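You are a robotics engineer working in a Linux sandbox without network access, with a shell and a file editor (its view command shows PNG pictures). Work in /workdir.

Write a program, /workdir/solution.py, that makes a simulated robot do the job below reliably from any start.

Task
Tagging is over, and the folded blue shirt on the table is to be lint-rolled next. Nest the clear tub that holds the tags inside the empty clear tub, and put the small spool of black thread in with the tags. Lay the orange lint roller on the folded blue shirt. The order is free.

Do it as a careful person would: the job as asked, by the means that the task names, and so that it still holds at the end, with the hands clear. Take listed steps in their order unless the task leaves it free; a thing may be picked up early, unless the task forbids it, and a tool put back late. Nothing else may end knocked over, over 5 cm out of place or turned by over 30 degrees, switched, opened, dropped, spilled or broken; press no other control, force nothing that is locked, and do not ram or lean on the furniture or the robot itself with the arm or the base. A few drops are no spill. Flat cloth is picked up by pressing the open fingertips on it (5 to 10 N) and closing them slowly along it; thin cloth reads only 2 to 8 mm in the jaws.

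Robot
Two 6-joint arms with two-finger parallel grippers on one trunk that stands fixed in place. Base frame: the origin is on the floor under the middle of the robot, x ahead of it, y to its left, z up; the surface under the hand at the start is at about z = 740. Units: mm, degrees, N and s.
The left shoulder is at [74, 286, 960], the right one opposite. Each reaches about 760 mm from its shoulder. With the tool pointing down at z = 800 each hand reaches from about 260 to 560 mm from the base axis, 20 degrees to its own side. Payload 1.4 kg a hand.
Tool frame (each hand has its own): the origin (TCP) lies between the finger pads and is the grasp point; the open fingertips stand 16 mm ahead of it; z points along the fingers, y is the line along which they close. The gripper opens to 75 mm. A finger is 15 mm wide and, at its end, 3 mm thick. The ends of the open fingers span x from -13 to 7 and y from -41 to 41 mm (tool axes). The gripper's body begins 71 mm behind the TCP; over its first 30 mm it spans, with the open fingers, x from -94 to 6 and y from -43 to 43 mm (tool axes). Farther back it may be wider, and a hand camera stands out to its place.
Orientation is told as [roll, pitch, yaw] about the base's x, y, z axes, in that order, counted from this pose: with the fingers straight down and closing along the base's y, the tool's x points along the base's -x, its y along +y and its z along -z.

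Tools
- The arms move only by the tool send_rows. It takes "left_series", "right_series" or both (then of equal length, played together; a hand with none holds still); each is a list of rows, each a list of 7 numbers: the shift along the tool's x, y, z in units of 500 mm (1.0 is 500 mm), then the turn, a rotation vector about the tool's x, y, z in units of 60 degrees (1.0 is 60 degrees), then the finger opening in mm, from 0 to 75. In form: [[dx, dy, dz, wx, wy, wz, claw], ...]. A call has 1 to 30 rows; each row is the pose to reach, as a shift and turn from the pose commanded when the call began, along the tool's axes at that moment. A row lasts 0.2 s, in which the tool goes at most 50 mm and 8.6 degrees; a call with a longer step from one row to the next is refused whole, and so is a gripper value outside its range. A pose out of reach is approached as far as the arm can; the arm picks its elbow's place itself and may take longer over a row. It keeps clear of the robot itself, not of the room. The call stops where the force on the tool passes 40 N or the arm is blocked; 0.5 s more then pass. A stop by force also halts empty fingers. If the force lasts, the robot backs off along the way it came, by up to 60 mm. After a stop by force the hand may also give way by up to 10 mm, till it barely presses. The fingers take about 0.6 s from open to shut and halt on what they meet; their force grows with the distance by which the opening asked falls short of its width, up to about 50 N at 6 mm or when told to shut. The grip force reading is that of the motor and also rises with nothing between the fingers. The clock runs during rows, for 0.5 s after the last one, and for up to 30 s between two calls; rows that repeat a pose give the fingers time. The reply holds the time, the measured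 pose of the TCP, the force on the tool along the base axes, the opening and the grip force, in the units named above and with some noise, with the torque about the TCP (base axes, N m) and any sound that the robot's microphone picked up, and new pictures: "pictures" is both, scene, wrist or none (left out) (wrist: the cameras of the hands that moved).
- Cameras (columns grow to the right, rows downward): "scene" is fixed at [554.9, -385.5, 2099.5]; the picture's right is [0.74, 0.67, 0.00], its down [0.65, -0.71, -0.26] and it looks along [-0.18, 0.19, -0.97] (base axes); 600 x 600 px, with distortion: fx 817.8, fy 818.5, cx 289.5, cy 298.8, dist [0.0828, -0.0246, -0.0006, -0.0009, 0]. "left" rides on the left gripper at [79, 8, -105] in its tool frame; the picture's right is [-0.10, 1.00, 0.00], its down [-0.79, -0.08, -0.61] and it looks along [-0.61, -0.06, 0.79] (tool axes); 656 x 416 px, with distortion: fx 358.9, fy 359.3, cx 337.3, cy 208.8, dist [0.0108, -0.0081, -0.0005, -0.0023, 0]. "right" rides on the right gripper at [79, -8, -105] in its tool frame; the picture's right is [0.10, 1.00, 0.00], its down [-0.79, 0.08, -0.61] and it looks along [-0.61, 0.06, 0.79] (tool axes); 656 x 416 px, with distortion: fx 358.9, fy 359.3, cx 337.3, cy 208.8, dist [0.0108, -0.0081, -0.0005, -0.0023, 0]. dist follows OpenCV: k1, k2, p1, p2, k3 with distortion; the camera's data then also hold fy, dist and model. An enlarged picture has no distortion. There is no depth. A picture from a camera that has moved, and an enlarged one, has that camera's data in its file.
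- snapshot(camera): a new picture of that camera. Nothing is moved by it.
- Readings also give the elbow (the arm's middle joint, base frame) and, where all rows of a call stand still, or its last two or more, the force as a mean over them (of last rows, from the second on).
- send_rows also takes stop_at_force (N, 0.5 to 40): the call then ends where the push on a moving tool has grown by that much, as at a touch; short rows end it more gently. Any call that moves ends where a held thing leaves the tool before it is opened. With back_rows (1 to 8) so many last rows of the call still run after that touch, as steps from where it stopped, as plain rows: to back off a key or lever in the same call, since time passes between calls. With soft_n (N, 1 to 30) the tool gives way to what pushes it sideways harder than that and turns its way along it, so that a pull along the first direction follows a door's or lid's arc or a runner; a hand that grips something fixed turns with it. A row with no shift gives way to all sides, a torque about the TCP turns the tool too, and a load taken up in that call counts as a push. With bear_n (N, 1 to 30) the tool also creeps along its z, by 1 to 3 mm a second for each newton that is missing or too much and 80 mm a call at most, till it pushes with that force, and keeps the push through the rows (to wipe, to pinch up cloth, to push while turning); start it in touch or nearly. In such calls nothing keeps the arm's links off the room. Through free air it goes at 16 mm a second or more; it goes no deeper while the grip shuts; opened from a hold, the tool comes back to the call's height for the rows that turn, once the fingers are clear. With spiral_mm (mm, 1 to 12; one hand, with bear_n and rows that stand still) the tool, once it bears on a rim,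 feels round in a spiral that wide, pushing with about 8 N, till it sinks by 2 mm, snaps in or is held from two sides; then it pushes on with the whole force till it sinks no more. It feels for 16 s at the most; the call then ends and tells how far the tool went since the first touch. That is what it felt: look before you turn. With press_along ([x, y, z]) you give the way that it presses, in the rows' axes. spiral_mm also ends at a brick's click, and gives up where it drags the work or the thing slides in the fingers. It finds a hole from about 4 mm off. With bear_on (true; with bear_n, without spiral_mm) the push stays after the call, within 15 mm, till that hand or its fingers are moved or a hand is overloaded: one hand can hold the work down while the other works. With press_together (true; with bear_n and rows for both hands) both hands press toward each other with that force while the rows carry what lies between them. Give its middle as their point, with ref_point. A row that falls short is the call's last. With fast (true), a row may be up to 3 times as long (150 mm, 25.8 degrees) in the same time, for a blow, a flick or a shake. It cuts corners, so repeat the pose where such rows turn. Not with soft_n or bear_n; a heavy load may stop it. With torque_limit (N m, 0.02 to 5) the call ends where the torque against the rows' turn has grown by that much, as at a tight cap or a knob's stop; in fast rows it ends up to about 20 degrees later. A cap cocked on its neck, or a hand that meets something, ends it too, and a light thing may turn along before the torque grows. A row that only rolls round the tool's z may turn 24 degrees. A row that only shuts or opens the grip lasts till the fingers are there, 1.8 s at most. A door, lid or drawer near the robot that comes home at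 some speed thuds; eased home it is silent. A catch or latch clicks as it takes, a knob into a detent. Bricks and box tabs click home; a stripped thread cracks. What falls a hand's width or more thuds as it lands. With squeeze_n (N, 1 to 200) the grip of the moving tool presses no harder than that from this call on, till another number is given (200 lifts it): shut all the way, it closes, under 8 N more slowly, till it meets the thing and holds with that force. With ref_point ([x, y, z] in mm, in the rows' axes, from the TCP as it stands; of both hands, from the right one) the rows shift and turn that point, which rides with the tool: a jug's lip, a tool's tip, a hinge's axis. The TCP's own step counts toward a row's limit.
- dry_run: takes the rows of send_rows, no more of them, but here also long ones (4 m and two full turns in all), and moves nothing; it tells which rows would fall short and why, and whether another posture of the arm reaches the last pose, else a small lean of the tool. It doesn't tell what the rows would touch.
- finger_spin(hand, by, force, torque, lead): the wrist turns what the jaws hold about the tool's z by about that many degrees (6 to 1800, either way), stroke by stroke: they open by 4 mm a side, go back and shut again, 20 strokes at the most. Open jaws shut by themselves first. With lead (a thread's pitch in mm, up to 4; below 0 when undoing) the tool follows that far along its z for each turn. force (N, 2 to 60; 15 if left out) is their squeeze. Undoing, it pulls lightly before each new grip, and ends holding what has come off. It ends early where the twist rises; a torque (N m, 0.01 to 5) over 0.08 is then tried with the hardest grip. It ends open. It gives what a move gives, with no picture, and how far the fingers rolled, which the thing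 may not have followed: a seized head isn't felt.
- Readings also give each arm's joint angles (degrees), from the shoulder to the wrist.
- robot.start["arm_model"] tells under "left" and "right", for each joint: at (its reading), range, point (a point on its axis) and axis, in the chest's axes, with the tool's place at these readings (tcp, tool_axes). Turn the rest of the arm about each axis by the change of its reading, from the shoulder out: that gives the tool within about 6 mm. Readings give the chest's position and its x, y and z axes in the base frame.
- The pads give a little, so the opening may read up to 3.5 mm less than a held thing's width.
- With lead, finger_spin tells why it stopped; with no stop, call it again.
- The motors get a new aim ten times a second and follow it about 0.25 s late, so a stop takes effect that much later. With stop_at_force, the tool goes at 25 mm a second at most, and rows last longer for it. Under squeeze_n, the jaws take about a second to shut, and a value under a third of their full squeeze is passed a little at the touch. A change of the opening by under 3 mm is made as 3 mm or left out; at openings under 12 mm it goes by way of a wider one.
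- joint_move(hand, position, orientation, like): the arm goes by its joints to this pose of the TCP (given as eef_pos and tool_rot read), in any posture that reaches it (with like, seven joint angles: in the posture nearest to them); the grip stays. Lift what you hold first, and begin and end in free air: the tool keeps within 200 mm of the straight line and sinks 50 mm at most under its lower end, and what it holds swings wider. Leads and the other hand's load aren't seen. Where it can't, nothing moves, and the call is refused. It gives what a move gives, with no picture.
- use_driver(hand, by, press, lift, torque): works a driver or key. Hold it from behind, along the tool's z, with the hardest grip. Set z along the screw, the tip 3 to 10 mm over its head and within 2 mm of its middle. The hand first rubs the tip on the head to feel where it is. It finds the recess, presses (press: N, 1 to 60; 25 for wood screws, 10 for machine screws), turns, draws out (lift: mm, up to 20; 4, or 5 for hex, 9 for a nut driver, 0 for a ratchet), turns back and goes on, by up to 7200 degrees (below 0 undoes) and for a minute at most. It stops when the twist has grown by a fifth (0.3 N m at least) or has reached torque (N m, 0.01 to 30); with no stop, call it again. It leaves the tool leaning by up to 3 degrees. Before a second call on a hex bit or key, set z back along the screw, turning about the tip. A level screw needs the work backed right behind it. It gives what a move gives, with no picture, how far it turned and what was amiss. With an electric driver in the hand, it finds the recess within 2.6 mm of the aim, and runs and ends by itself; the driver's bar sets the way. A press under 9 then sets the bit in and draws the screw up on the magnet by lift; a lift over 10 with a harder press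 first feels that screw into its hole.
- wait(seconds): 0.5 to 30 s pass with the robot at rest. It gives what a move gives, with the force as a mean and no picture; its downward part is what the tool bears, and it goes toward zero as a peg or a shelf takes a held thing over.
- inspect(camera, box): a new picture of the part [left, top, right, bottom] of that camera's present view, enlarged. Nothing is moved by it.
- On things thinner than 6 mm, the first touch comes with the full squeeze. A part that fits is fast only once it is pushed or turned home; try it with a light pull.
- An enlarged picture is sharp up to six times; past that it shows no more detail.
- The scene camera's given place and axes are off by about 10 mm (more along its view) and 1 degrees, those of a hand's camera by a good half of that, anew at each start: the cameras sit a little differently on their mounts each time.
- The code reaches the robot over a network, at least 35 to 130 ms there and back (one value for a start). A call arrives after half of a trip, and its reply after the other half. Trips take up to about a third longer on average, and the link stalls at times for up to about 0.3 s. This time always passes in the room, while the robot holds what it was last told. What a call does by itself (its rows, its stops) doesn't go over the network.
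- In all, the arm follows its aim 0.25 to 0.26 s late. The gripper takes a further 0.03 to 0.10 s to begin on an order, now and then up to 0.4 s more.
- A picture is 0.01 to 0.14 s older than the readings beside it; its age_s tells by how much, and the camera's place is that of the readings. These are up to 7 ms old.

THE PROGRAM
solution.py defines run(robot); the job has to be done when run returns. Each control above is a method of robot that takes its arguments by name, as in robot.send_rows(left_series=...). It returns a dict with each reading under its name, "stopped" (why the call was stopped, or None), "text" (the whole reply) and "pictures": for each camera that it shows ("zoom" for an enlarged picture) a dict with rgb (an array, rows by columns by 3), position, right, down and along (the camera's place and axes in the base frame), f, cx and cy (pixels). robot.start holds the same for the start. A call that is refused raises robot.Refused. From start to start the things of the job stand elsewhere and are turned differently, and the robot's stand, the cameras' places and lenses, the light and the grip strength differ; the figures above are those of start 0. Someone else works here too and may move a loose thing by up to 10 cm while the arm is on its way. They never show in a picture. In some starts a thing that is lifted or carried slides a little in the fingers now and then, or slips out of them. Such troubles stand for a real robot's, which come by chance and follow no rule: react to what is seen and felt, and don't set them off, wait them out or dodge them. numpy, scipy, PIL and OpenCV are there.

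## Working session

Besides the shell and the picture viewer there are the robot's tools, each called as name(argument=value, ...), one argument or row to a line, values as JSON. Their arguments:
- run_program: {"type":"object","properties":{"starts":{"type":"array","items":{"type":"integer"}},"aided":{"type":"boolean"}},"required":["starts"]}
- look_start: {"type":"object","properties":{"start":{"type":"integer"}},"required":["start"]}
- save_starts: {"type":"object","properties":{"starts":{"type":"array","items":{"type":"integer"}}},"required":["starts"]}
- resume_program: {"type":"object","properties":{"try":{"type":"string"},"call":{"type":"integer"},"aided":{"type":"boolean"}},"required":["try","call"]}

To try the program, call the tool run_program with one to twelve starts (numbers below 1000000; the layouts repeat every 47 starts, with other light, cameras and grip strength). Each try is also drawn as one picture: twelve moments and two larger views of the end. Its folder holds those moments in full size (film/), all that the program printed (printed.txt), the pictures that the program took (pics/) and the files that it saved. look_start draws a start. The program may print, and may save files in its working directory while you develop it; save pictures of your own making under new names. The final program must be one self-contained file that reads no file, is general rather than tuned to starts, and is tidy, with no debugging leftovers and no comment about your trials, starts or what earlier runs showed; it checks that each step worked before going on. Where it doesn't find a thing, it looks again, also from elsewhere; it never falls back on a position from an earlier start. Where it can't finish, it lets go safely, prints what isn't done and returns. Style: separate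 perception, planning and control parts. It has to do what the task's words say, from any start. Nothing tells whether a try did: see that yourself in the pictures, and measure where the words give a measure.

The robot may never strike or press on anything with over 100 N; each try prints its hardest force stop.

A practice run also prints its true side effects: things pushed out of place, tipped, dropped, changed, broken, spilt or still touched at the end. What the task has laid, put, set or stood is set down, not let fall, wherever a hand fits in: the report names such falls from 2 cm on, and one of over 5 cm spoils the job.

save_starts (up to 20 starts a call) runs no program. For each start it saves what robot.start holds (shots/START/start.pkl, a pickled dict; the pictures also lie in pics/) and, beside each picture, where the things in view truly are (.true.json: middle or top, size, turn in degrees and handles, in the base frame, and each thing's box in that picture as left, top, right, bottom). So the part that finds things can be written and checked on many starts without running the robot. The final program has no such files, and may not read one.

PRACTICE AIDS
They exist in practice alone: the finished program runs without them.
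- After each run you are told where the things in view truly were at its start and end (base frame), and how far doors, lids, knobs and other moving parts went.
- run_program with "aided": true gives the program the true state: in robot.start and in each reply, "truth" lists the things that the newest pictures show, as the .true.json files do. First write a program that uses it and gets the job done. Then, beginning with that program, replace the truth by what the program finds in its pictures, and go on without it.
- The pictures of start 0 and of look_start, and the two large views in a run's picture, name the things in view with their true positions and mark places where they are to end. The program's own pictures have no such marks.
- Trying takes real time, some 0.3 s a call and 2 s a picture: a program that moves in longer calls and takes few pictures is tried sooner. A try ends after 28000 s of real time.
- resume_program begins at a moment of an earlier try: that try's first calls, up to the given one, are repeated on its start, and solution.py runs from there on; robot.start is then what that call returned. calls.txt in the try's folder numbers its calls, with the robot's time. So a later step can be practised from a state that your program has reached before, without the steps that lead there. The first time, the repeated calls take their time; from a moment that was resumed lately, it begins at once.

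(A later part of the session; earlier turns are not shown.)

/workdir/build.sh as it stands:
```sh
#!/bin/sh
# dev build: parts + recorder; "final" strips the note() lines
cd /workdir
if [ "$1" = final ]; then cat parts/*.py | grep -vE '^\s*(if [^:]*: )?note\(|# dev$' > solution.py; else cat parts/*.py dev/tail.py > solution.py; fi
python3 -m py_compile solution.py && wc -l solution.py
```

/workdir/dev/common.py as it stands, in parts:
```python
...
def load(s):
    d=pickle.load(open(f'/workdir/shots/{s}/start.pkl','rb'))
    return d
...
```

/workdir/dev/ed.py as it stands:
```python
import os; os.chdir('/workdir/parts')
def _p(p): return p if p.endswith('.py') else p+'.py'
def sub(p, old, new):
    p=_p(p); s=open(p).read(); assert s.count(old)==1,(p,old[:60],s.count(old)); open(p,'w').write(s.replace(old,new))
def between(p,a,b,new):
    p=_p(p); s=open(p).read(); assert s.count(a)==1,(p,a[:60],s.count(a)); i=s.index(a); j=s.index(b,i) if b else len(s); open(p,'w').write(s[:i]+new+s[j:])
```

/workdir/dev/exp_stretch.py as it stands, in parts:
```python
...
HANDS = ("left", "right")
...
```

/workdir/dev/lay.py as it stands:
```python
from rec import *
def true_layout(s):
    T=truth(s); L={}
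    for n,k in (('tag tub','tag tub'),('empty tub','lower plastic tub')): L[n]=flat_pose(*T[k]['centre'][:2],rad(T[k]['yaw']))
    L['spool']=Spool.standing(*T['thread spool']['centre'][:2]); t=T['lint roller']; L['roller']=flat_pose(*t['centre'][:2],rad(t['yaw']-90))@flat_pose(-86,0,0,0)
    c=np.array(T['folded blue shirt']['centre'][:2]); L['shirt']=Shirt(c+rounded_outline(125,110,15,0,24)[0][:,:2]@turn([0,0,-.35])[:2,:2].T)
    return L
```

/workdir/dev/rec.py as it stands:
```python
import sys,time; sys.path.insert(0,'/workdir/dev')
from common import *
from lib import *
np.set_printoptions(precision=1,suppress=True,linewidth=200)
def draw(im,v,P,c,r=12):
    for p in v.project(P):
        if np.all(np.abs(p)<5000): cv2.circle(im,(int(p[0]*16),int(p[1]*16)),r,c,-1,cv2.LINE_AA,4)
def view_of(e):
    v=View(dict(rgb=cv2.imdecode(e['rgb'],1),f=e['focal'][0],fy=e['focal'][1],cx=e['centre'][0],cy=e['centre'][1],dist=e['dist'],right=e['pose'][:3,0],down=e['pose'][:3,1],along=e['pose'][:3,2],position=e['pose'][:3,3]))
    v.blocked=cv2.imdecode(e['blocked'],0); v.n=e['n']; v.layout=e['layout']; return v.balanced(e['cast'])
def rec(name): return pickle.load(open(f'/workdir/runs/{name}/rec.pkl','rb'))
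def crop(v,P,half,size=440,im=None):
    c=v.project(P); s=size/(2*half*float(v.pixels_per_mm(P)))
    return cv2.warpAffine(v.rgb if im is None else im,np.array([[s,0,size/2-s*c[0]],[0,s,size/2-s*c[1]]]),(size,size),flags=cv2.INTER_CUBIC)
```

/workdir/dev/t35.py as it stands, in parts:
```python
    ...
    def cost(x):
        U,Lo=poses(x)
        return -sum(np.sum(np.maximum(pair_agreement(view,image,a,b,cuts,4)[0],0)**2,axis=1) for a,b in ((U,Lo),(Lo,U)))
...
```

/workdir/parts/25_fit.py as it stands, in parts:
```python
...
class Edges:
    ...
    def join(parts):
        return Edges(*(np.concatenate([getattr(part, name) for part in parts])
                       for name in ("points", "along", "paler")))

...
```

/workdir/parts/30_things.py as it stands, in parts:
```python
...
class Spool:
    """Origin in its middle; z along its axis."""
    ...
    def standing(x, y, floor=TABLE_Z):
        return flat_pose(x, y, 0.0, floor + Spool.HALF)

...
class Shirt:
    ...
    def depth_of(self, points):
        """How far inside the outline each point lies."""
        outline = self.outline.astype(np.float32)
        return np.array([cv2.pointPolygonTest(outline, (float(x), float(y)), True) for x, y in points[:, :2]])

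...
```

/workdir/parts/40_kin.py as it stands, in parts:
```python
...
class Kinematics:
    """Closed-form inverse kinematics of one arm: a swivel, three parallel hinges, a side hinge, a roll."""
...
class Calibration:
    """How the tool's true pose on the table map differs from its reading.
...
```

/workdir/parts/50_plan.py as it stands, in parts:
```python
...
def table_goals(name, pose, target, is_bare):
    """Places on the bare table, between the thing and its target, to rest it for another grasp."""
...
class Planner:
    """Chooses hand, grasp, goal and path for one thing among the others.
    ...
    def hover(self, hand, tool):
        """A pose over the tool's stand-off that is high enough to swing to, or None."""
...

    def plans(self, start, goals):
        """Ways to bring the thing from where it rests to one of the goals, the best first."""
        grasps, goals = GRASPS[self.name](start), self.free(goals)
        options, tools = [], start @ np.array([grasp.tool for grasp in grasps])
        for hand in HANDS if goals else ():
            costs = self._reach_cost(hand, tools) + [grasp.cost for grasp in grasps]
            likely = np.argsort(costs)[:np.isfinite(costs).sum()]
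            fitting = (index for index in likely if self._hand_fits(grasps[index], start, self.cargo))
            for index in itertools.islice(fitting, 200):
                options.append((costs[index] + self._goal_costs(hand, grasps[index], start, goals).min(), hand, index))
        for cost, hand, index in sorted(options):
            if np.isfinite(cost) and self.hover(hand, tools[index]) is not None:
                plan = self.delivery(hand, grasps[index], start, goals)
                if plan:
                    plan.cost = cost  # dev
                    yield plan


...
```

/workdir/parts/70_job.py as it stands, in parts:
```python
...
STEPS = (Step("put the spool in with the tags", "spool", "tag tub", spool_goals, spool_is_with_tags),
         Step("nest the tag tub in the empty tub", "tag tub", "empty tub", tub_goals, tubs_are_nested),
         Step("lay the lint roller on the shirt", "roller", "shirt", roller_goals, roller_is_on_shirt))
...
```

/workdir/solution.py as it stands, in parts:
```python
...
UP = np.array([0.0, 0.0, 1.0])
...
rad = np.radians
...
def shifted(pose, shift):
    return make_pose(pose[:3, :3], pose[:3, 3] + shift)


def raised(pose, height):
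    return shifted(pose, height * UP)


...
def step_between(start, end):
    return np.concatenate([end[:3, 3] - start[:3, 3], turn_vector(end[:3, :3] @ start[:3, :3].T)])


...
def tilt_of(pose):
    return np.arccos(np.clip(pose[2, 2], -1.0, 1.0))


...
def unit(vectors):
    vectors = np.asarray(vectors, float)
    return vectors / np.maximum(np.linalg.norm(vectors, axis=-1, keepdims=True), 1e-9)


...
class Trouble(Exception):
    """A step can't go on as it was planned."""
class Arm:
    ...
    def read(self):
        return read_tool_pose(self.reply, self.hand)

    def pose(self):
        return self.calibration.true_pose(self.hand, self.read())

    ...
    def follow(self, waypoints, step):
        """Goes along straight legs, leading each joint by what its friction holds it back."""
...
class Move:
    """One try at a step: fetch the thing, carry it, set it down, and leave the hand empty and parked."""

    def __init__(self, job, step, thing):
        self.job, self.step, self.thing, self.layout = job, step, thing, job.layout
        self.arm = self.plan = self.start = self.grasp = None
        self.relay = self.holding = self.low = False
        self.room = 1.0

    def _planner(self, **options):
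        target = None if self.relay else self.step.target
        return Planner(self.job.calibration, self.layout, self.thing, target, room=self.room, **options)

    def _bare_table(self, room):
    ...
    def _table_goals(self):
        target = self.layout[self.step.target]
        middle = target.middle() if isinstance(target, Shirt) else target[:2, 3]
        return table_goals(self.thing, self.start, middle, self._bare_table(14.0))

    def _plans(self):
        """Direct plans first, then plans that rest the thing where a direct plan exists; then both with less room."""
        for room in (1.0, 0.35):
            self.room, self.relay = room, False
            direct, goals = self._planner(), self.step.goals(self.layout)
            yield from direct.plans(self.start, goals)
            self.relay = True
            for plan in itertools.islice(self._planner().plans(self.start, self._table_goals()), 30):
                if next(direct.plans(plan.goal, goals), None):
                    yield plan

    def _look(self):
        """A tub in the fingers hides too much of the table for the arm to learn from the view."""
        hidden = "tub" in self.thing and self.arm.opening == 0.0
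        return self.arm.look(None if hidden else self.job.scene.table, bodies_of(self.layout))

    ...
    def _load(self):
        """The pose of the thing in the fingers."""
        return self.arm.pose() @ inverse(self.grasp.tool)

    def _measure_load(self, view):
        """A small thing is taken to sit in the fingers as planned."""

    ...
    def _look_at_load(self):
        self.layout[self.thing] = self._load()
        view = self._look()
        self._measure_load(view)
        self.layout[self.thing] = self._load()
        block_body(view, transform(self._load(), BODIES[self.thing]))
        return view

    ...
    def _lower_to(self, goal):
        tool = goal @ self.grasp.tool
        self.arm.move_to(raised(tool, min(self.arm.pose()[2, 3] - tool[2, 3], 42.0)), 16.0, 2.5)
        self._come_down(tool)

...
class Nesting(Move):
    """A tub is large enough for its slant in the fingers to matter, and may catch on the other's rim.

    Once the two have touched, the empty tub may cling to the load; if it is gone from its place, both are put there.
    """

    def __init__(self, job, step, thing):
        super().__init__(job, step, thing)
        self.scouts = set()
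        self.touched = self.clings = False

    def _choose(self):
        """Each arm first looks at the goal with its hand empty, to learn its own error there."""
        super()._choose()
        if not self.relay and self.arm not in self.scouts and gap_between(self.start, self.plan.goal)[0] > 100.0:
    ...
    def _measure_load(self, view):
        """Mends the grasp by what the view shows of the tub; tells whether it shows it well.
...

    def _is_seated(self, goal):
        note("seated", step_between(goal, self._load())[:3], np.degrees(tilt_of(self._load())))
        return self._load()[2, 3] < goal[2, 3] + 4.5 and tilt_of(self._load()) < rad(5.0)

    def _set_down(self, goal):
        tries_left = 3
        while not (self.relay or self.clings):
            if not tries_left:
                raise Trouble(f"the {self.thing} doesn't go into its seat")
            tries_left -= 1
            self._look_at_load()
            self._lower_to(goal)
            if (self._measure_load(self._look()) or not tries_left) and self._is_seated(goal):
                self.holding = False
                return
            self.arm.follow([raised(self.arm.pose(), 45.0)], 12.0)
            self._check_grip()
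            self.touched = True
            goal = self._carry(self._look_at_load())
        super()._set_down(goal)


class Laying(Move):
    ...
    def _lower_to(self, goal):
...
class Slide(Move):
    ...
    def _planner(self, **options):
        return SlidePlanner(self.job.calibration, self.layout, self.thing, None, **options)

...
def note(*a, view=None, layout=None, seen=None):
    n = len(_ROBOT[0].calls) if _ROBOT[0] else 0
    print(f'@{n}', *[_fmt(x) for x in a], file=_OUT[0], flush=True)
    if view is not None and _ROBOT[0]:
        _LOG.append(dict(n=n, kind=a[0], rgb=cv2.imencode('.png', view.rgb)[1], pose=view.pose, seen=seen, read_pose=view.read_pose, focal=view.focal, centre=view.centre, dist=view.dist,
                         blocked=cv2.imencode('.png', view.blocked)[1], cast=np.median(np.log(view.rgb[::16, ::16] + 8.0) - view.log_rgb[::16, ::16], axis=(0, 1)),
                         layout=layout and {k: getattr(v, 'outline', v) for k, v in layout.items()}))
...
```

```bash
cd /workdir/dev; cat > e3.py <<'EOF'
from ed import *
sub('50_plan','''    def plans(self, start, goals):
        """Ways to bring the thing from where it rests to one of the goals, the best first."""''','''    def plans(self, start, goals, most=np.inf):
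        """Ways to bring the thing from where it rests to one of the goals for at `most` that cost, the best first."""''')
sub('50_plan','''            if np.isfinite(cost) and self.hover(hand, tools[index]) is not None:''','''            if cost < most and self.hover(hand, tools[index]) is not None:''')
EOF
python3 e3.py; cat > t92.py <<'EOF'
from lay import *
from multiprocessing import Pool
def desc(p,start): 
    T0=start@p.grasp.tool
    return '%s c%.1f tilt%.0f %s'%(p.hand[0],p.cost,np.degrees(np.arccos(min(1,-T0[2,2]))),'short' if abs(p.grasp.tool[1,3])>70 else 'long')
def one(s):
    st=load(s); C=Calibration({h:Kinematics(st,h) for h in HANDS}); L=true_layout(s); S=STEPS[1]
    L['spool']=L['tag tub']@Spool.standing(0,0,8.); start=L['tag tub']
    P=Planner(C,L,'tag tub','empty tub'); goals=S.goals(L); p=next(P.plans(start,goals),None)
    if p is None: return '%d none'%s
    line='%2d %s'%(s,desc(p,start))
    if p.cost>2:
        t=time.time()
        bare=lambda x:(L['shirt'].depth_of(x)<-14)&(x[:,0]>200)&(x[:,0]<750)
        for k,plan in enumerate(itertools.islice(Planner(C,L,S.thing,None).plans(start,table_goals(S.thing,start,L['empty tub'][:2,3],bare),3.),30)):
            q=next(P.plans(plan.goal,goals,2.2),None)
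            if q: line+=' | relay#%d %s -> %s -> %s'%(k,desc(plan,start),plan.goal[:2,3].round(),desc(q,plan.goal)); break
        line+=' %.0fs'%(time.time()-t)
    return line
if __name__=='__main__': print('\n'.join(Pool(2).map(one,range(40),1)))
EOF
time python3 t92.py
```

```text
 0 l c0.1 tilt13 long
 1 l c7.0 tilt34 short | relay#1 r c0.2 tilt15 long -> [518.  84.] -> l c0.7 tilt21 long 2s
 2 l c0.0 tilt13 long
3 none
 4 l c0.2 tilt13 long
 5 l c1.1 tilt21 long
 6 l c0.1 tilt13 long
 7 r c0.6 tilt15 long
 8 l c0.7 tilt21 long
 9 l c4.3 tilt42 long | relay#0 r c0.1 tilt13 long -> [455.  14.] -> l c0.7 tilt21 long 2s
10 l c1.1 tilt15 long
11 l c1.6 tilt27 long
12 r c0.4 tilt13 long
13 l c0.8 tilt15 long
14 l c7.8 tilt42 short | relay#0 r c0.1 tilt13 long -> [492.  -8.] -> l c1.6 tilt27 long 2s
15 l c0.7 tilt21 long
16 l c3.5 tilt15 long | relay#0 l c0.0 tilt13 long -> [472.  44.] -> l c0.0 tilt13 long 2s
17 r c3.2 tilt34 long | relay#0 r c1.6 tilt21 long -> [ 513. -109.] -> r c2.1 tilt27 long 1s
18 l c0.6 tilt15 long
19 r c0.1 tilt13 long
20 l c0.2 tilt15 long
21 l c0.1 tilt13 long
22 l c0.7 tilt21 long
23 l c1.5 tilt27 long
24 r c1.1 tilt21 long
25 l c0.1 tilt13 long
26 l c0.7 tilt15 long
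27 r c0.0 tilt13 long
28 l c0.2 tilt15 long
29 l c0.7 tilt21 long
30 l c1.1 tilt15 long
31 l c0.0 tilt13 long
32 l c1.6 tilt27 long
33 l c0.0 tilt13 long
34 r c1.4 tilt21 long
35 l c0.4 tilt15 long
36 r c1.1 tilt21 long
37 l c0.3 tilt13 long
38 l c4.3 tilt42 long | relay#2 r c0.5 tilt15 long -> [ 495. -100.] -> l c1.5 tilt13 long 2s
39 l c0.0 tilt13 long
real	0m12.687s
user	0m23.115s
sys	0m0.151s
```

```bash
cd /workdir/dev; cat > e4.py <<'EOF'
from ed import *
sub('70_job','''    """One try at a step: fetch the thing, carry it, set it down, and leave the hand empty and parked."""

''','''    """One try at a step: fetch the thing, carry it, set it down, and leave the hand empty and parked."""

    DEMANDS = (1.0, np.inf), (0.35, np.inf)     # on a plan, from strict to lax: the hand's room and the most cost

''')
between('70_job','''        """Direct plans first, then plans that rest''','''    def _look(self):''','''        """For each demand: direct plans first, then plans that rest the thing where a direct plan exists."""
        for room, most in self.DEMANDS:
            self.room, self.relay = room, False
            direct, goals = self._planner(), self.step.goals(self.layout)
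            yield from direct.plans(self.start, goals, most)
            self.relay = True
            for plan in itertools.islice(self._planner().plans(self.start, self._table_goals(), most), 30):
                if next(direct.plans(plan.goal, goals, 0.6 * most), None):
                    yield plan

''')
sub('70_job','''    Once the two have touched, the empty tub may cling to the load; if it is gone from its place, both are put there.
    """

''','''    Two easy grasps, with a rest on the table between them, are therefore liked better than an awkward one. Once the
    tubs have touched, the empty one may cling to the load; if it is gone from its place, both are put there.
    """

    DEMANDS = (1.0, 3.8), *Move.DEMANDS

''')
between('70_job','''    def _is_seated(self, goal):''','''            self.arm.follow([raised(self.arm.pose(), 45.0)], 12.0)''','''    def _is_seated(self, goal, rise, degrees):
        note("seated", step_between(goal, self._load())[:3], np.degrees(tilt_of(self._load())))
        return self._load()[2, 3] < goal[2, 3] + rise and tilt_of(self._load()) < rad(degrees)

    def _set_down(self, goal):
        """A tub that catches is lifted and lowered again. If it then is nearly in, it is left there for a new grasp."""
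        tries_left = 2
        while not (self.relay or self.clings):
            if not tries_left:
                raise Trouble(f"the {self.thing} doesn't go into its seat")
            tries_left -= 1
            self._look_at_load()
            self._lower_to(goal)
            if self._measure_load(self._look()) and self._is_seated(goal, 4.5, 5.0):
                self.holding = False
                return
            if not tries_left and self._is_seated(goal, 18.0, 12.0):
                self.arm.follow([self.arm.pose()], 9.0)
                self.holding = False
                return
''')
sub('50_plan','''"""Ways to bring the thing from where it rests to one of the goals for at `most` that cost, the best first."""''','''"""Ways to bring the thing from where it rests to one of the goals, the best first, up to the `most` cost."""''')
EOF
python3 e4.py; cd ..; ./build.sh;  python3 -c "import ast;ast.parse(open('solution.py').read())"
```

```text
2660 solution.py
```

run_program(
  starts=[95,132,108,103],
)

```text
start 95: the program ran to its end; ended at 270 s after 180 calls; force stops 0; side effects: none; picture: runs/027_start95/film.png
truly, at the start (base frame, mm): tag tub middle [500.0, -40.0, 765.0], turned -90.0 degrees; lower plastic tub top [545.0, 269.0, 742.0], turned 27.0 degrees; thread spool middle [356.0, -68.0, 761.0], turned 2.0 degrees; tag tub top [500.0, -40.0, 742.0], turned -90.0 degrees; lint roller middle [625.0, -213.0, 763.0], turned -86.0 degrees; folded blue shirt middle [503.0, -431.0, 742.0], its own corners [[610.0, -387.0, 741.0], [618.0, -439.0, 741.0], [584.0, -343.0, 742.0], [608.0, -488.0, 743.0]], 30% lying open; length of tag string middle [440.0, -45.0, 744.0]; tag string middle [455.0, -11.0, 746.0];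 strung black hang tag middle [477.0, -40.0, 747.0], turned -5.0 degrees; bare black tag card middle [488.0, -52.0, 743.0], turned -90.0 degrees; bare black tag card middle [494.0, -52.0, 745.0], turned -90.0 degrees; strung brown hang tag middle [511.0, -40.0, 747.0], turned 175.0 degrees; bare black tag card middle [517.0, -52.0, 746.0], turned -91.0 degrees; bare black tag card middle [519.0, -51.0, 745.0], turned -88.0 degrees; tag string middle [537.0, -72.0, 748.0]; hank of tag string middle [555.0, -31.0, 753.0]
truly, at the end (base frame, mm): tag tub middle [542.0, 270.0, 781.0], turned -153.0 degrees; lower plastic tub top [541.0, 268.0, 742.0], turned 27.0 degrees; thread spool middle [528.0, 263.0, 785.0], turned -63.0 degrees; tag tub top [542.0, 270.0, 758.0], turned -153.0 degrees; lint roller middle [511.0, -435.0, 766.0], turned -100.0 degrees; folded blue shirt middle [503.0, -432.0, 742.0], its own corners [[609.0, -388.0, 741.0], [618.0, -439.0, 741.0], [584.0, -344.0, 742.0], [608.0, -488.0, 743.0]], 29% lying open; shirt button middle [451.0, -441.0, 744.0], turned -81.0 degrees
truly, parts that move: sticky roll turns from 0 (shut) to 360 (open) degrees: -6 at the start, -20.4 to 10.3 on the way, -19.9 at the end
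Trouble: the roller isn't seen where it was.
The job is done.
real 638 s, cpu 131 s

start 132: the program ran to its end; ended at 240 s after 161 calls; force stops 0; side effects: none; picture: runs/027_start132/film.png
truly, at the start (base frame, mm): tag tub middle [466.0, -179.0, 765.0], turned -86.0 degrees; lower plastic tub top [538.0, 119.0, 742.0], turned -148.0 degrees; thread spool middle [321.0, -188.0, 761.0], turned -37.0 degrees; tag tub top [466.0, -179.0, 742.0], turned -86.0 degrees; lint roller middle [704.0, -174.0, 763.0], turned 97.0 degrees; folded blue shirt middle [453.0, -531.0, 742.0], its own corners [[560.0, -486.0, 741.0], [568.0, -539.0, 741.0], [534.0, -443.0, 742.0], [558.0, -588.0, 743.0]], 30% lying open; length of tag string middle [406.0, -189.0, 744.0]; tag string middle [419.0, -154.0, 746.0]; strung black hang tag middle [443.0, -181.0, 747.0], turned -1.0 degrees; bare black tag card middle [455.0, -191.0, 743.0], turned -86.0 degrees; bare black tag card middle [461.0, -191.0, 745.0], turned -86.0 degrees; strung brown hang tag middle [477.0, -178.0, 747.0], turned 179.0 degrees; bare black tag card middle [484.0, -189.0, 746.0], turned -87.0 degrees; bare black tag card middle [486.0, -189.0, 745.0], turned -84.0 degrees; tag string middle [505.0, -208.0, 748.0]; lower plastic tub middle [538.0, 119.0, 765.0], turned -148.0 degrees
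truly, at the end (base frame, mm): tag tub middle [537.0, 118.0, 781.0], turned 31.0 degrees; lower plastic tub top [538.0, 117.0, 742.0], turned -149.0 degrees; thread spool middle [531.0, 115.0, 785.0], turned 84.0 degrees; tag tub top [537.0, 118.0, 758.0], turned 31.0 degrees; lint roller middle [460.0, -526.0, 765.0], turned 91.0 degrees; folded blue shirt middle [453.0, -531.0, 742.0], its own corners [[560.0, -486.0, 741.0], [568.0, -539.0, 741.0], [535.0, -443.0, 742.0], [558.0, -588.0, 743.0]], 30% lying open; sticky roll middle [374.0, -529.0, 767.0], turned to 6.9 degrees (shut 0.0, open 360.0); shirt button middle [400.0, -539.0, 744.0], turned -81.0 degrees
truly, parts that move: sticky roll turns from 0 (shut) to 360 (open) degrees: -5.9 at the start, -5.9 to 7.3 on the way, 6.9 at the end; kitchen scale tare button slides from 0 (shut) to 2 (open) mm: -0 at the start, -0 to -0 on the way, -0 at the end
The job is done.
real 561 s, cpu 118 s

start 108: the program ran to its end; ended at 245 s after 161 calls; force stops 0; side effects: none; picture: runs/027_start108/film.png
truly, at the start (base frame, mm): tag tub middle [452.0, -128.0, 765.0], turned -90.0 degrees; lower plastic tub top [552.0, 172.0, 742.0], turned -164.0 degrees; thread spool middle [519.0, -264.0, 761.0], turned 108.0 degrees; tag tub top [452.0, -128.0, 742.0], turned -90.0 degrees; lint roller middle [715.0, -98.0, 763.0], turned -165.0 degrees; folded blue shirt middle [503.0, -531.0, 742.0], its own corners [[610.0, -487.0, 741.0], [618.0, -539.0, 741.0], [584.0, -443.0, 742.0], [608.0, -588.0, 743.0]], 30% lying open; length of tag string middle [392.0, -133.0, 744.0]; tag string middle [407.0, -99.0, 746.0]; strung black hang tag middle [429.0, -128.0, 747.0], turned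 -5.0 degrees; bare black tag card middle [440.0, -140.0, 743.0], turned -90.0 degrees; bare black tag card middle [446.0, -140.0, 745.0], turned -90.0 degrees; strung brown hang tag middle [463.0, -128.0, 747.0], turned 175.0 degrees; bare black tag card middle [469.0, -140.0, 746.0], turned -91.0 degrees; tag string middle [489.0, -160.0, 748.0]; hank of tag string middle [507.0, -119.0, 753.0]; lower plastic tub middle [552.0, 172.0, 765.0], turned -164.0 degrees
truly, at the end (base frame, mm): tag tub middle [550.0, 172.0, 781.0], turned 15.0 degrees; lower plastic tub top [552.0, 171.0, 742.0], turned -165.0 degrees; thread spool middle [543.0, 170.0, 785.0], turned -145.0 degrees; tag tub top [550.0, 172.0, 758.0], turned 15.0 degrees; lint roller middle [510.0, -528.0, 765.0], turned 100.0 degrees; folded blue shirt middle [503.0, -531.0, 742.0], its own corners [[610.0, -487.0, 741.0], [618.0, -539.0, 741.0], [584.0, -443.0, 742.0], [608.0, -588.0, 743.0]], 30% lying open; sticky roll middle [425.0, -542.0, 767.0], turned to -4.0 degrees (shut 0.0, open 360.0)
truly, parts that move: sticky roll turns from 0 (shut) to 360 (open) degrees: -5.9 at the start, -5.9 to 6.1 on the way, -4 at the end
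The job is done.
real 629 s, cpu 111 s

start 103: the program ran to its end; ended at 281 s after 186 calls; force stops 0; side effects: none; picture: runs/027_start103/film.png
truly, at the start (base frame, mm): tag tub middle [398.0, -80.0, 765.0], turned 96.0 degrees; lower plastic tub top [540.0, 156.0, 742.0], turned -148.0 degrees; thread spool middle [339.0, -184.0, 761.0], turned -113.0 degrees; tag tub top [398.0, -80.0, 742.0], turned 96.0 degrees; lint roller middle [517.0, -240.0, 763.0], turned -90.0 degrees; folded blue shirt middle [453.0, -481.0, 742.0], its own corners [[560.0, -436.0, 741.0], [568.0, -489.0, 741.0], [534.0, -393.0, 742.0], [558.0, -538.0, 743.0]], 30% lying open; hank of tag string middle [344.0, -95.0, 753.0]; strung brown hang tag middle [387.0, -81.0, 747.0], turned 1.0 degrees; bare black tag card middle [380.0, -70.0, 746.0], turned 95.0 degrees; bare black tag card middle [378.0, -71.0, 745.0], turned 98.0 degrees; shirt button middle [400.0, -489.0, 744.0], turned -81.0 degrees; tag string middle [358.0, -53.0, 748.0]; tag string middle [445.0, -104.0, 746.0]; strung black hang tag middle [420.0, -78.0, 747.0], turned -179.0 degrees; bare black tag card middle [409.0, -67.0, 743.0], turned 96.0 degrees; length of tag string middle [457.0, -68.0, 744.0]
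truly, at the end (base frame, mm): tag tub middle [537.0, 155.0, 781.0], turned 31.0 degrees; lower plastic tub top [535.0, 154.0, 742.0], turned -149.0 degrees; thread spool middle [524.0, 152.0, 785.0], turned -177.0 degrees; tag tub top [537.0, 155.0, 758.0], turned 31.0 degrees; lint roller middle [461.0, -481.0, 766.0], turned -98.0 degrees; folded blue shirt middle [453.0, -481.0, 742.0], its own corners [[560.0, -437.0, 741.0], [568.0, -489.0, 741.0], [535.0, -393.0, 742.0], [558.0, -538.0, 743.0]], 30% lying open; shirt button middle [401.0, -490.0, 744.0], turned -81.0 degrees; shirt button middle [497.0, -474.0, 746.0], turned -81.0 degrees; sticky roll middle [546.0, -493.0, 767.0], turned to -259.7 degrees (shut 0.0, open 360.0)
truly, parts that move: sticky roll turns from 0 (shut) to 360 (open) degrees: -5.9 at the start, -259.7 to -5.9 on the way, -259.7 at the end
Trouble: the roller isn't seen where it was.
The job is done.
real 639 s, cpu 141 s
```

```bash
cd /workdir; for s in 95 103; do echo == $s; sed -n '/plan roller/,$p' runs/027_start$s/log.txt | cut -c1-200; done; grep -h -E "seated|plan tag" runs/027*/log.txt | cut -c1-120
```

```text
== 95
@124 plan roller right Laying False 1.15 26.0 tilt 24.0 [622.7 -227.0 766.3] [606.1 -459.1 744.0] (818.0 819.0 819.0 819.0 819.0)
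@128 look right 0.90 [-0.7 -0.4 1.9] 0.34 left 1.32 4
@128 confirm roller [0.0 -0.5 0.0] 0.19 0.83 1.00
@128 handle 0.30
@132 look right 0.50 [-0.4 -1.8 0.4] 0.31 left 1.38 5
@132 confirm roller [-7.5 -9.8 0.0] 6.3 0.21 0.88
@132 handle 0.13
@132 roller None
@135 TROUBLE the roller isn't seen where it was
@144 tubs (((tag tub) [555.5 260.5] 0.84 1.00) ((empty tub tag tub) [556.0 261.0] 0.90 1.00) ((empty tub) [304.0 -611.5] 0.79 0.31) ((empty tub) [304.0 -447.0] 0.77 0.31))
@144 pair [557.4 260.4 757.5] 1.65 0.90 1.00 [554.9 260.0] 0.90 1.00
@144 spool (([542.6 254.6 785.2] True 1.14) ([542.0 254.5 778.0] True 1.07) ([554.0 295.8 778.0] False 0.49))
@144 roller ([717.3 -194.0] 0.90 0.28)
@144 layout {empty tub: [539.1 271.3 740.0], tag tub: [539.1 271.3 756.0], spool: [525.7 264.8 785.2], roller: [701.2 -183.4 740.0], shirt: [522.4 -444.3]} (True True False)
@144 plan roller right Laying False 1.27 26.0 tilt 26.3 [628.3 -139.4 766.4] [606.1 -459.1 744.0] (818.0 819.0 819.0 819.0 819.0)
@148 look right 0.88 [-0.0 0.4 0.3] 0.59 left 0.23 6
@148 confirm roller [0.3 0.6 0.0] 0.07 0.85 0.92
@148 handle 0.30
@152 look right 0.81 [-0.5 0.4 -0.4] 0.37 left 0.54 7
@152 confirm roller [-3.4 -1.1 0.0] 0.37 0.48 1.00
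@152 handle 0.24
@154   move [1.1 1.2 0.7] 0.57
@155   move [1.5 0.5 1.6] 0.27
@156   move [1.2 2.1 2.3] 0.25
@157   move [0.6 0.3 0.8] 0.15
@158 gap 24.9 (0.10 0.30 -0.20)
@159 gap 24.9 (-3.7 -1.30 -2.80)
@161 look right 0.78 [0.6 -1.0 -2.3] 0.10 left 2.04 7
@162 gap 24.9 (-6.9 3.3 0.10)
@163 lay 45.0 [-0.7 1.7 -1.3] (-4.7 2.50 -0.50)
@164 lay 30.0 [-3.7 0.5 -3.4] (-0.40 0.00 1.20)
@165 lay 20.0 [-4.9 1.4 -5.0] (-0.80 -0.60 2.00)
@167 down [1.8 0.3 -1.4] 25.5 (-4.4 2.10 1.50)
@180 tubs (((tag tub) [555.5 260.5] 0.84 1.00) ((empty tub tag tub) [556.0 261.0] 0.90 1.00) ((empty tub) [304.0 -606.5] 0.79 0.31) ((empty tub) [304.0 -447.5] 0.76 0.31))
@180 pair [556.8 260.8 755.2] 1.59 0.90 1.00 [555.6 259.2] 0.90 1.00
@180 spool (([542.6 254.6 785.2] True 1.15) ([542.0 254.5 778.0] True 1.07) ([554.0 295.8 778.0] False 0.49))
@180 roller ([611.3 -467.1] 0.81 0.30)
@180 layout {empty tub: [539.1 271.3 740.0], tag tub: [539.1 271.3 756.0], spool: [525.7 264.8 785.2], roller: [595.8 -456.7 740.0], shirt: [522.5 -445.3]} (True True True)
== 103
@133 plan roller right Laying False 0.67 26.0 tilt 12.0 [489.1 -247.6 766.5] [529.3 -504.1 744.0] (819.0 819.0 819.0 819.0 819.0)
@137 look right 0.89 [-0.1 1.6 0.1] 0.31 left 0.90 6
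@137 confirm roller [-0.3 2.2 0.0] 0.11 0.83 1.00
@137 handle 0.26
@141 look right 0.84 [-0.3 0.9 -0.1] 0.25 left 0.69 7
@141 confirm roller [-6.5 -8.8 0.0] 5.7 0.18 1.00
@141 handle 0.14
@141 roller None
@144 TROUBLE the roller isn't seen where it was
@153 tubs (((empty tub tag tub) [534.0 146.5] 0.85 1.00) ((empty tub) [224.0 -510.0] 0.72 0.31))
@153 pair [534.7 146.9 755.2] 1.16 0.95 1.00 [533.4 145.8] 0.95 1.00
@153 spool (([523.1 144.2 785.2] True 1.11) ([523.4 145.8 778.0] True 1.07) ([525.8 196.6 778.0] False 0.53))
@153 roller ([682.1 -250.6] 0.95 0.28)
@153 layout {empty tub: [535.8 157.7 740.0], tag tub: [535.8 157.7 756.0], spool: [524.9 155.2 785.2], roller: [691.0 -236.7 740.0], shirt: [445.6 -489.4]} (True True False)
@153 plan roller right Laying False 1.15 26.0 tilt 24.0 [577.8 -249.0 766.3] [529.3 -504.1 744.0] (818.0 819.0 819.0 819.0 819.0)
@157 look right 0.88 [-0.5 0.4 0.5] 0.26 left 0.40 7
@157 confirm roller [-2.7 2.7 0.0] 6.4 0.51 1.00
@157 handle 0.29
@161 look right 0.81 [0.2 0.2 -0.1] 0.12 left 0.24 7
@161 confirm roller [-0.8 1.1 0.0] 0.18 0.50 1.00
@161 handle 0.27
@163   move [1.0 0.8 -0.2] 0.13
@164   move [0.2 -1.1 1.3] 0.36
@165 gap 25.1 (-2.90 -0.40 1.90)
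@166 gap 25.1 (-4.2 -0.70 -2.90)
@168 look right 0.78 [0.1 -1.2 -1.3] 0.19 left 1.24 7
@169 gap 25.1 (4.3 -1.80 -1.90)
@170 lay 45.0 [-3.4 1.5 -2.1] (0.30 0.40 0.80)
@171 lay 30.0 [-3.8 4.5 -5.2] (-1.60 -0.10 0.60)
@173 down [3.0 -1.9 -0.5] 25.3 (0.80 0.90 1.00)
@186 tubs (((empty tub tag tub) [534.0 146.5] 0.85 1.00) ((empty tub) [224.0 -510.0] 0.72 0.31))
@186 pair [535.0 146.7 755.7] 1.20 0.95 1.00 [533.5 145.7] 0.95 1.00
@186 spool (([523.1 144.2 785.2] True 1.12) ([523.4 145.8 778.0] True 1.06) ([525.8 196.6 778.0] False 0.54))
@186 roller ([535.1 -504.0] 0.95 0.30)
@186 layout {empty tub: [535.8 157.7 740.0], tag tub: [535.8 157.7 756.0], spool: [524.9 155.2 785.2], roller: [548.5 -492.7 740.0], shirt: [445.3 -489.6]} (True True True)
@54 plan tag tub right Nesting True 0.24 5.5 tilt 13.0 [401.5 -129.4 789.1] [453.9 17.3 740.0] (820.0 820.0 820.0 864.0)
@87 plan tag tub left Nesting False 0.07 5.5 tilt 13.0 [406.7 -18.3 789.1] [538.5 147.5 760.5] (864.0 867.0 867.0)
@91 plan tag tub left Nesting False 0.07 5.5 tilt 13.0 [406.7 -18.3 789.1] [538.5 147.5 760.5] (864.0 867.0 867.0)
@120 seated [-1.2 -0.6 1.0] 0.57
@50 plan tag tub right Nesting True 1.18 5.5 tilt 15.2 [430.1 -63.0 789.6] [427.4 -2.6 740.0] (821.0 821.0 821.0 829.0)
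@81 plan tag tub left Nesting False 0.15 5.5 tilt 13.0 [371.2 17.6 789.1] [526.5 178.0 760.5] (864.0 866.0 866.0 866.0)
@85 plan tag tub left Nesting False 0.15 5.5 tilt 13.0 [371.2 17.6 789.1] [525.8 178.8 760.5] (864.0 866.0 866.0 866.0)
@112 seated [-3.1 -0.3 0.3] 0.44
@47 plan tag tub right Nesting True 0.46 5.5 tilt 15.2 [463.4 -109.5 789.6] [453.9 -49.7 740.0] (821.0 821.0 865.0)
@80 plan tag tub left Nesting False 1.04 5.5 tilt 13.0 [422.2 0.1 789.1] [538.0 130.0 760.5] (864.0 865.0 865.0 865.0 86
@84 plan tag tub left Nesting False 1.05 5.5 tilt 13.0 [422.2 0.1 789.1] [538.0 129.5 760.5] (864.0 865.0 865.0 865.0 86
@113 seated [-3.2 -0.2 1.6] 0.41
@47 plan tag tub right Nesting True 0.21 5.5 tilt 15.2 [516.5 -106.0 789.6] [533.9 76.4 740.0] (821.0 821.0 829.0)
@78 plan tag tub left Nesting False 0.71 5.5 tilt 20.5 [498.7 26.0 789.8] [560.0 260.0 760.5] (865.0 867.0 867.0 867.0)
@82 plan tag tub left Nesting False 0.71 5.5 tilt 20.5 [498.7 26.0 789.8] [560.0 260.0 760.5] (865.0 867.0 867.0 867.0)
@111 seated [-2.0 1.2 -0.9] 0.77
```

```bash
cd /workdir; cat > dev/exp_offset.py <<'EOF'

# EXPERIMENT: the first two descents into the lower tub are off to the side
_lower0, _done = Nesting._lower_to, []
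def _lower_off(self, goal):
    if not self.relay and len(_done) < 2:
        _done.append(1)
        way = unit((goal[:3, 3] - (goal @ self.grasp.tool)[:3, 3]) * [1, 1, 0])
        if self.arm.hand == "right": way = unit(way + np.cross(UP, way))
        goal = shifted(goal, 11.0 * way)
        note("OFFSET", 11.0 * way)
    _lower0(self, goal)
Nesting._lower_to = _lower_off
EOF
cat dev/exp_offset.py >> solution.py
```

```text
(no output)
```

run_program(
  starts=[49,68,74],
)

```text
start 49: the program ran to its end; ended at 215 s after 138 calls; force stops 0; side effects: none; picture: runs/028_start49/film.png
truly, at the start (base frame, mm): tag tub middle [409.0, 348.0, 765.0], turned -48.0 degrees; lower plastic tub top [289.0, 561.0, 742.0], turned -25.0 degrees; thread spool middle [359.0, 202.0, 761.0], turned 1.0 degrees; tag tub top [409.0, 348.0, 742.0], turned -48.0 degrees; lint roller middle [538.0, 254.0, 763.0], turned -36.0 degrees; folded blue shirt middle [660.0, 51.0, 742.0], its own corners [[705.0, 158.0, 741.0], [748.0, 127.0, 741.0], [656.0, 171.0, 742.0], [775.0, 85.0, 743.0]], 30% lying open; lower plastic tub middle [289.0, 561.0, 765.0], turned -25.0 degrees; tag string middle [356.0, 340.0, 746.0]; strung black hang tag middle [392.0, 333.0, 747.0], turned 37.0 degrees; strung brown hang tag middle [417.0, 355.0, 747.0], turned -143.0 degrees; length of tag string middle [367.0, 303.0, 744.0]; hank of tag string middle [444.0, 391.0, 753.0]; bare black tag card middle [412.0, 335.0, 745.0], turned -48.0 degrees; bare black tag card middle [407.0, 331.0, 743.0], turned -48.0 degrees; bare black tag card middle [429.0, 351.0, 746.0], turned -50.0 degrees; bare black tag card middle [430.0, 352.0, 745.0], turned -46.0 degrees
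truly, at the end (base frame, mm): tag tub middle [295.0, 558.0, 781.0], turned -23.0 degrees; thread spool middle [297.0, 559.0, 785.0], turned 22.0 degrees; tag tub top [295.0, 558.0, 758.0], turned -23.0 degrees; lint roller middle [663.0, 56.0, 766.0], turned -17.0 degrees; folded blue shirt middle [658.0, 52.0, 742.0], its own corners [[701.0, 157.0, 741.0], [743.0, 129.0, 741.0], [651.0, 170.0, 742.0], [771.0, 88.0, 743.0]], 30% lying open; tag string middle [251.0, 528.0, 762.0]; strung black hang tag middle [286.0, 538.0, 763.0], turned 62.0 degrees; length of tag string middle [273.0, 500.0, 760.0]; strung brown hang tag middle [299.0, 569.0, 763.0], turned -118.0 degrees; hank of tag string middle [308.0, 612.0, 769.0]; lower plastic tub middle [294.0, 560.0, 765.0], turned -23.0 degrees; bare black tag card middle [304.0, 548.0, 761.0], turned -23.0 degrees; bare black tag card middle [302.0, 542.0, 759.0], turned -23.0 degrees; bare black tag card middle [313.0, 569.0, 762.0], turned -25.0 degrees; bare black tag card middle [314.0, 571.0, 761.0], turned -21.0 degrees; tag string middle [337.0, 580.0, 764.0]
truly, parts that move: sticky roll turns from 0 (shut) to 360 (open) degrees: -5.9 at the start, -56.5 to 1.4 on the way, -56.5 at the end
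Trouble: the roller isn't seen where it was.
The job is done.
real 583 s, cpu 120 s

start 68: the program ran to its end; ended at 306 s after 218 calls; force stops 0; side effects: none; picture: runs/028_start68/film.png
truly, at the start (base frame, mm): tag tub middle [382.0, -21.0, 765.0], turned 24.0 degrees; lower plastic tub top [434.0, 205.0, 742.0], turned -114.0 degrees; thread spool middle [329.0, -218.0, 761.0], turned -158.0 degrees; tag tub top [382.0, -21.0, 742.0], turned 24.0 degrees; lint roller middle [639.0, -47.0, 763.0], turned 165.0 degrees; folded blue shirt middle [453.0, -481.0, 742.0], its own corners [[560.0, -437.0, 741.0], [568.0, -489.0, 741.0], [534.0, -393.0, 742.0], [558.0, -538.0, 743.0]], 30% lying open; hank of tag string middle [352.0, 26.0, 753.0]; strung brown hang tag middle [377.0, -11.0, 747.0], turned -71.0 degrees; tag string middle [396.0, 26.0, 748.0]; bare black tag card middle [386.0, -1.0, 746.0], turned 22.0 degrees; bare black tag card middle [385.0, 1.0, 745.0], turned 26.0 degrees; tag string middle [374.0, -73.0, 746.0]; bare black tag card middle [395.0, -22.0, 745.0], turned 24.0 degrees; strung black hang tag middle [391.0, -42.0, 747.0], turned 109.0 degrees; bare black tag card middle [397.0, -27.0, 743.0], turned 24.0 degrees; length of tag string middle [411.0, -74.0, 744.0]
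truly, at the end (base frame, mm): tag tub middle [436.0, 240.0, 781.0], turned 63.0 degrees; lower plastic tub top [436.0, 240.0, 742.0], turned -116.0 degrees; thread spool middle [432.0, 226.0, 785.0], turned -124.0 degrees; tag tub top [436.0, 240.0, 758.0], turned 63.0 degrees; lint roller middle [456.0, -474.0, 765.0], turned 99.0 degrees; folded blue shirt middle [452.0, -480.0, 742.0], its own corners [[559.0, -437.0, 741.0], [567.0, -489.0, 741.0], [534.0, -393.0, 742.0], [556.0, -538.0, 743.0]], 29% lying open; sticky roll middle [371.0, -488.0, 767.0], turned to -18.9 degrees (shut 0.0, open 360.0)
truly, parts that move: sticky roll turns from 0 (shut) to 360 (open) degrees: -5.7 at the start, -21.1 to -5.7 on the way, -18.9 at the end
Trouble: the tag tub doesn't go into its seat.
The job is done.
real 1028 s, cpu 115 s

start 74: the program ran to its end; ended at 206 s after 145 calls; force stops 0; side effects: none; picture: runs/028_start74/film.png
truly, at the start (base frame, mm): tag tub middle [459.0, -127.0, 765.0], turned 90.0 degrees; lower plastic tub top [348.0, 49.0, 742.0], turned 77.0 degrees; thread spool middle [273.0, -304.0, 761.0], turned 5.0 degrees; tag tub top [459.0, -127.0, 742.0], turned 90.0 degrees; lint roller middle [467.0, -290.0, 763.0], turned -90.0 degrees; folded blue shirt middle [403.0, -531.0, 742.0], its own corners [[510.0, -486.0, 741.0], [518.0, -539.0, 741.0], [484.0, -443.0, 742.0], [508.0, -588.0, 743.0]], 30% lying open; lower plastic tub middle [348.0, 49.0, 765.0], turned 77.0 degrees; tag string middle [422.0, -96.0, 748.0]; hank of tag string middle [404.0, -136.0, 753.0]; bare black tag card middle [442.0, -115.0, 746.0], turned 89.0 degrees; bare black tag card middle [440.0, -116.0, 745.0], turned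 92.0 degrees; strung brown hang tag middle [448.0, -127.0, 747.0], turned -5.0 degrees; bare black tag card middle [471.0, -116.0, 743.0], turned 90.0 degrees; strung black hang tag middle [482.0, -127.0, 747.0], turned 175.0 degrees; shirt button middle [350.0, -539.0, 744.0], turned -81.0 degrees; length of tag string middle [519.0, -122.0, 744.0]
truly, at the end (base frame, mm): tag tub middle [338.0, 59.0, 781.0], turned 78.0 degrees; lower plastic tub top [339.0, 57.0, 742.0], turned 78.0 degrees; thread spool middle [338.0, 54.0, 785.0], turned -7.0 degrees; tag tub top [338.0, 59.0, 758.0], turned 78.0 degrees; lint roller middle [416.0, -521.0, 765.0], turned -70.0 degrees; folded blue shirt middle [403.0, -531.0, 742.0], its own corners [[510.0, -487.0, 741.0], [518.0, -539.0, 741.0], [484.0, -443.0, 742.0], [508.0, -588.0, 743.0]], 30% lying open; shirt button middle [447.0, -524.0, 746.0], turned -81.0 degrees; sticky roll middle [496.0, -492.0, 766.0], turned to -27.5 degrees (shut 0.0, open 360.0)
truly, parts that move: sticky roll turns from 0 (shut) to 360 (open) degrees: -5.9 at the start, -27.5 to -5.9 on the way, -27.5 at the end
The job is done.
real 613 s, cpu 101 s
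```

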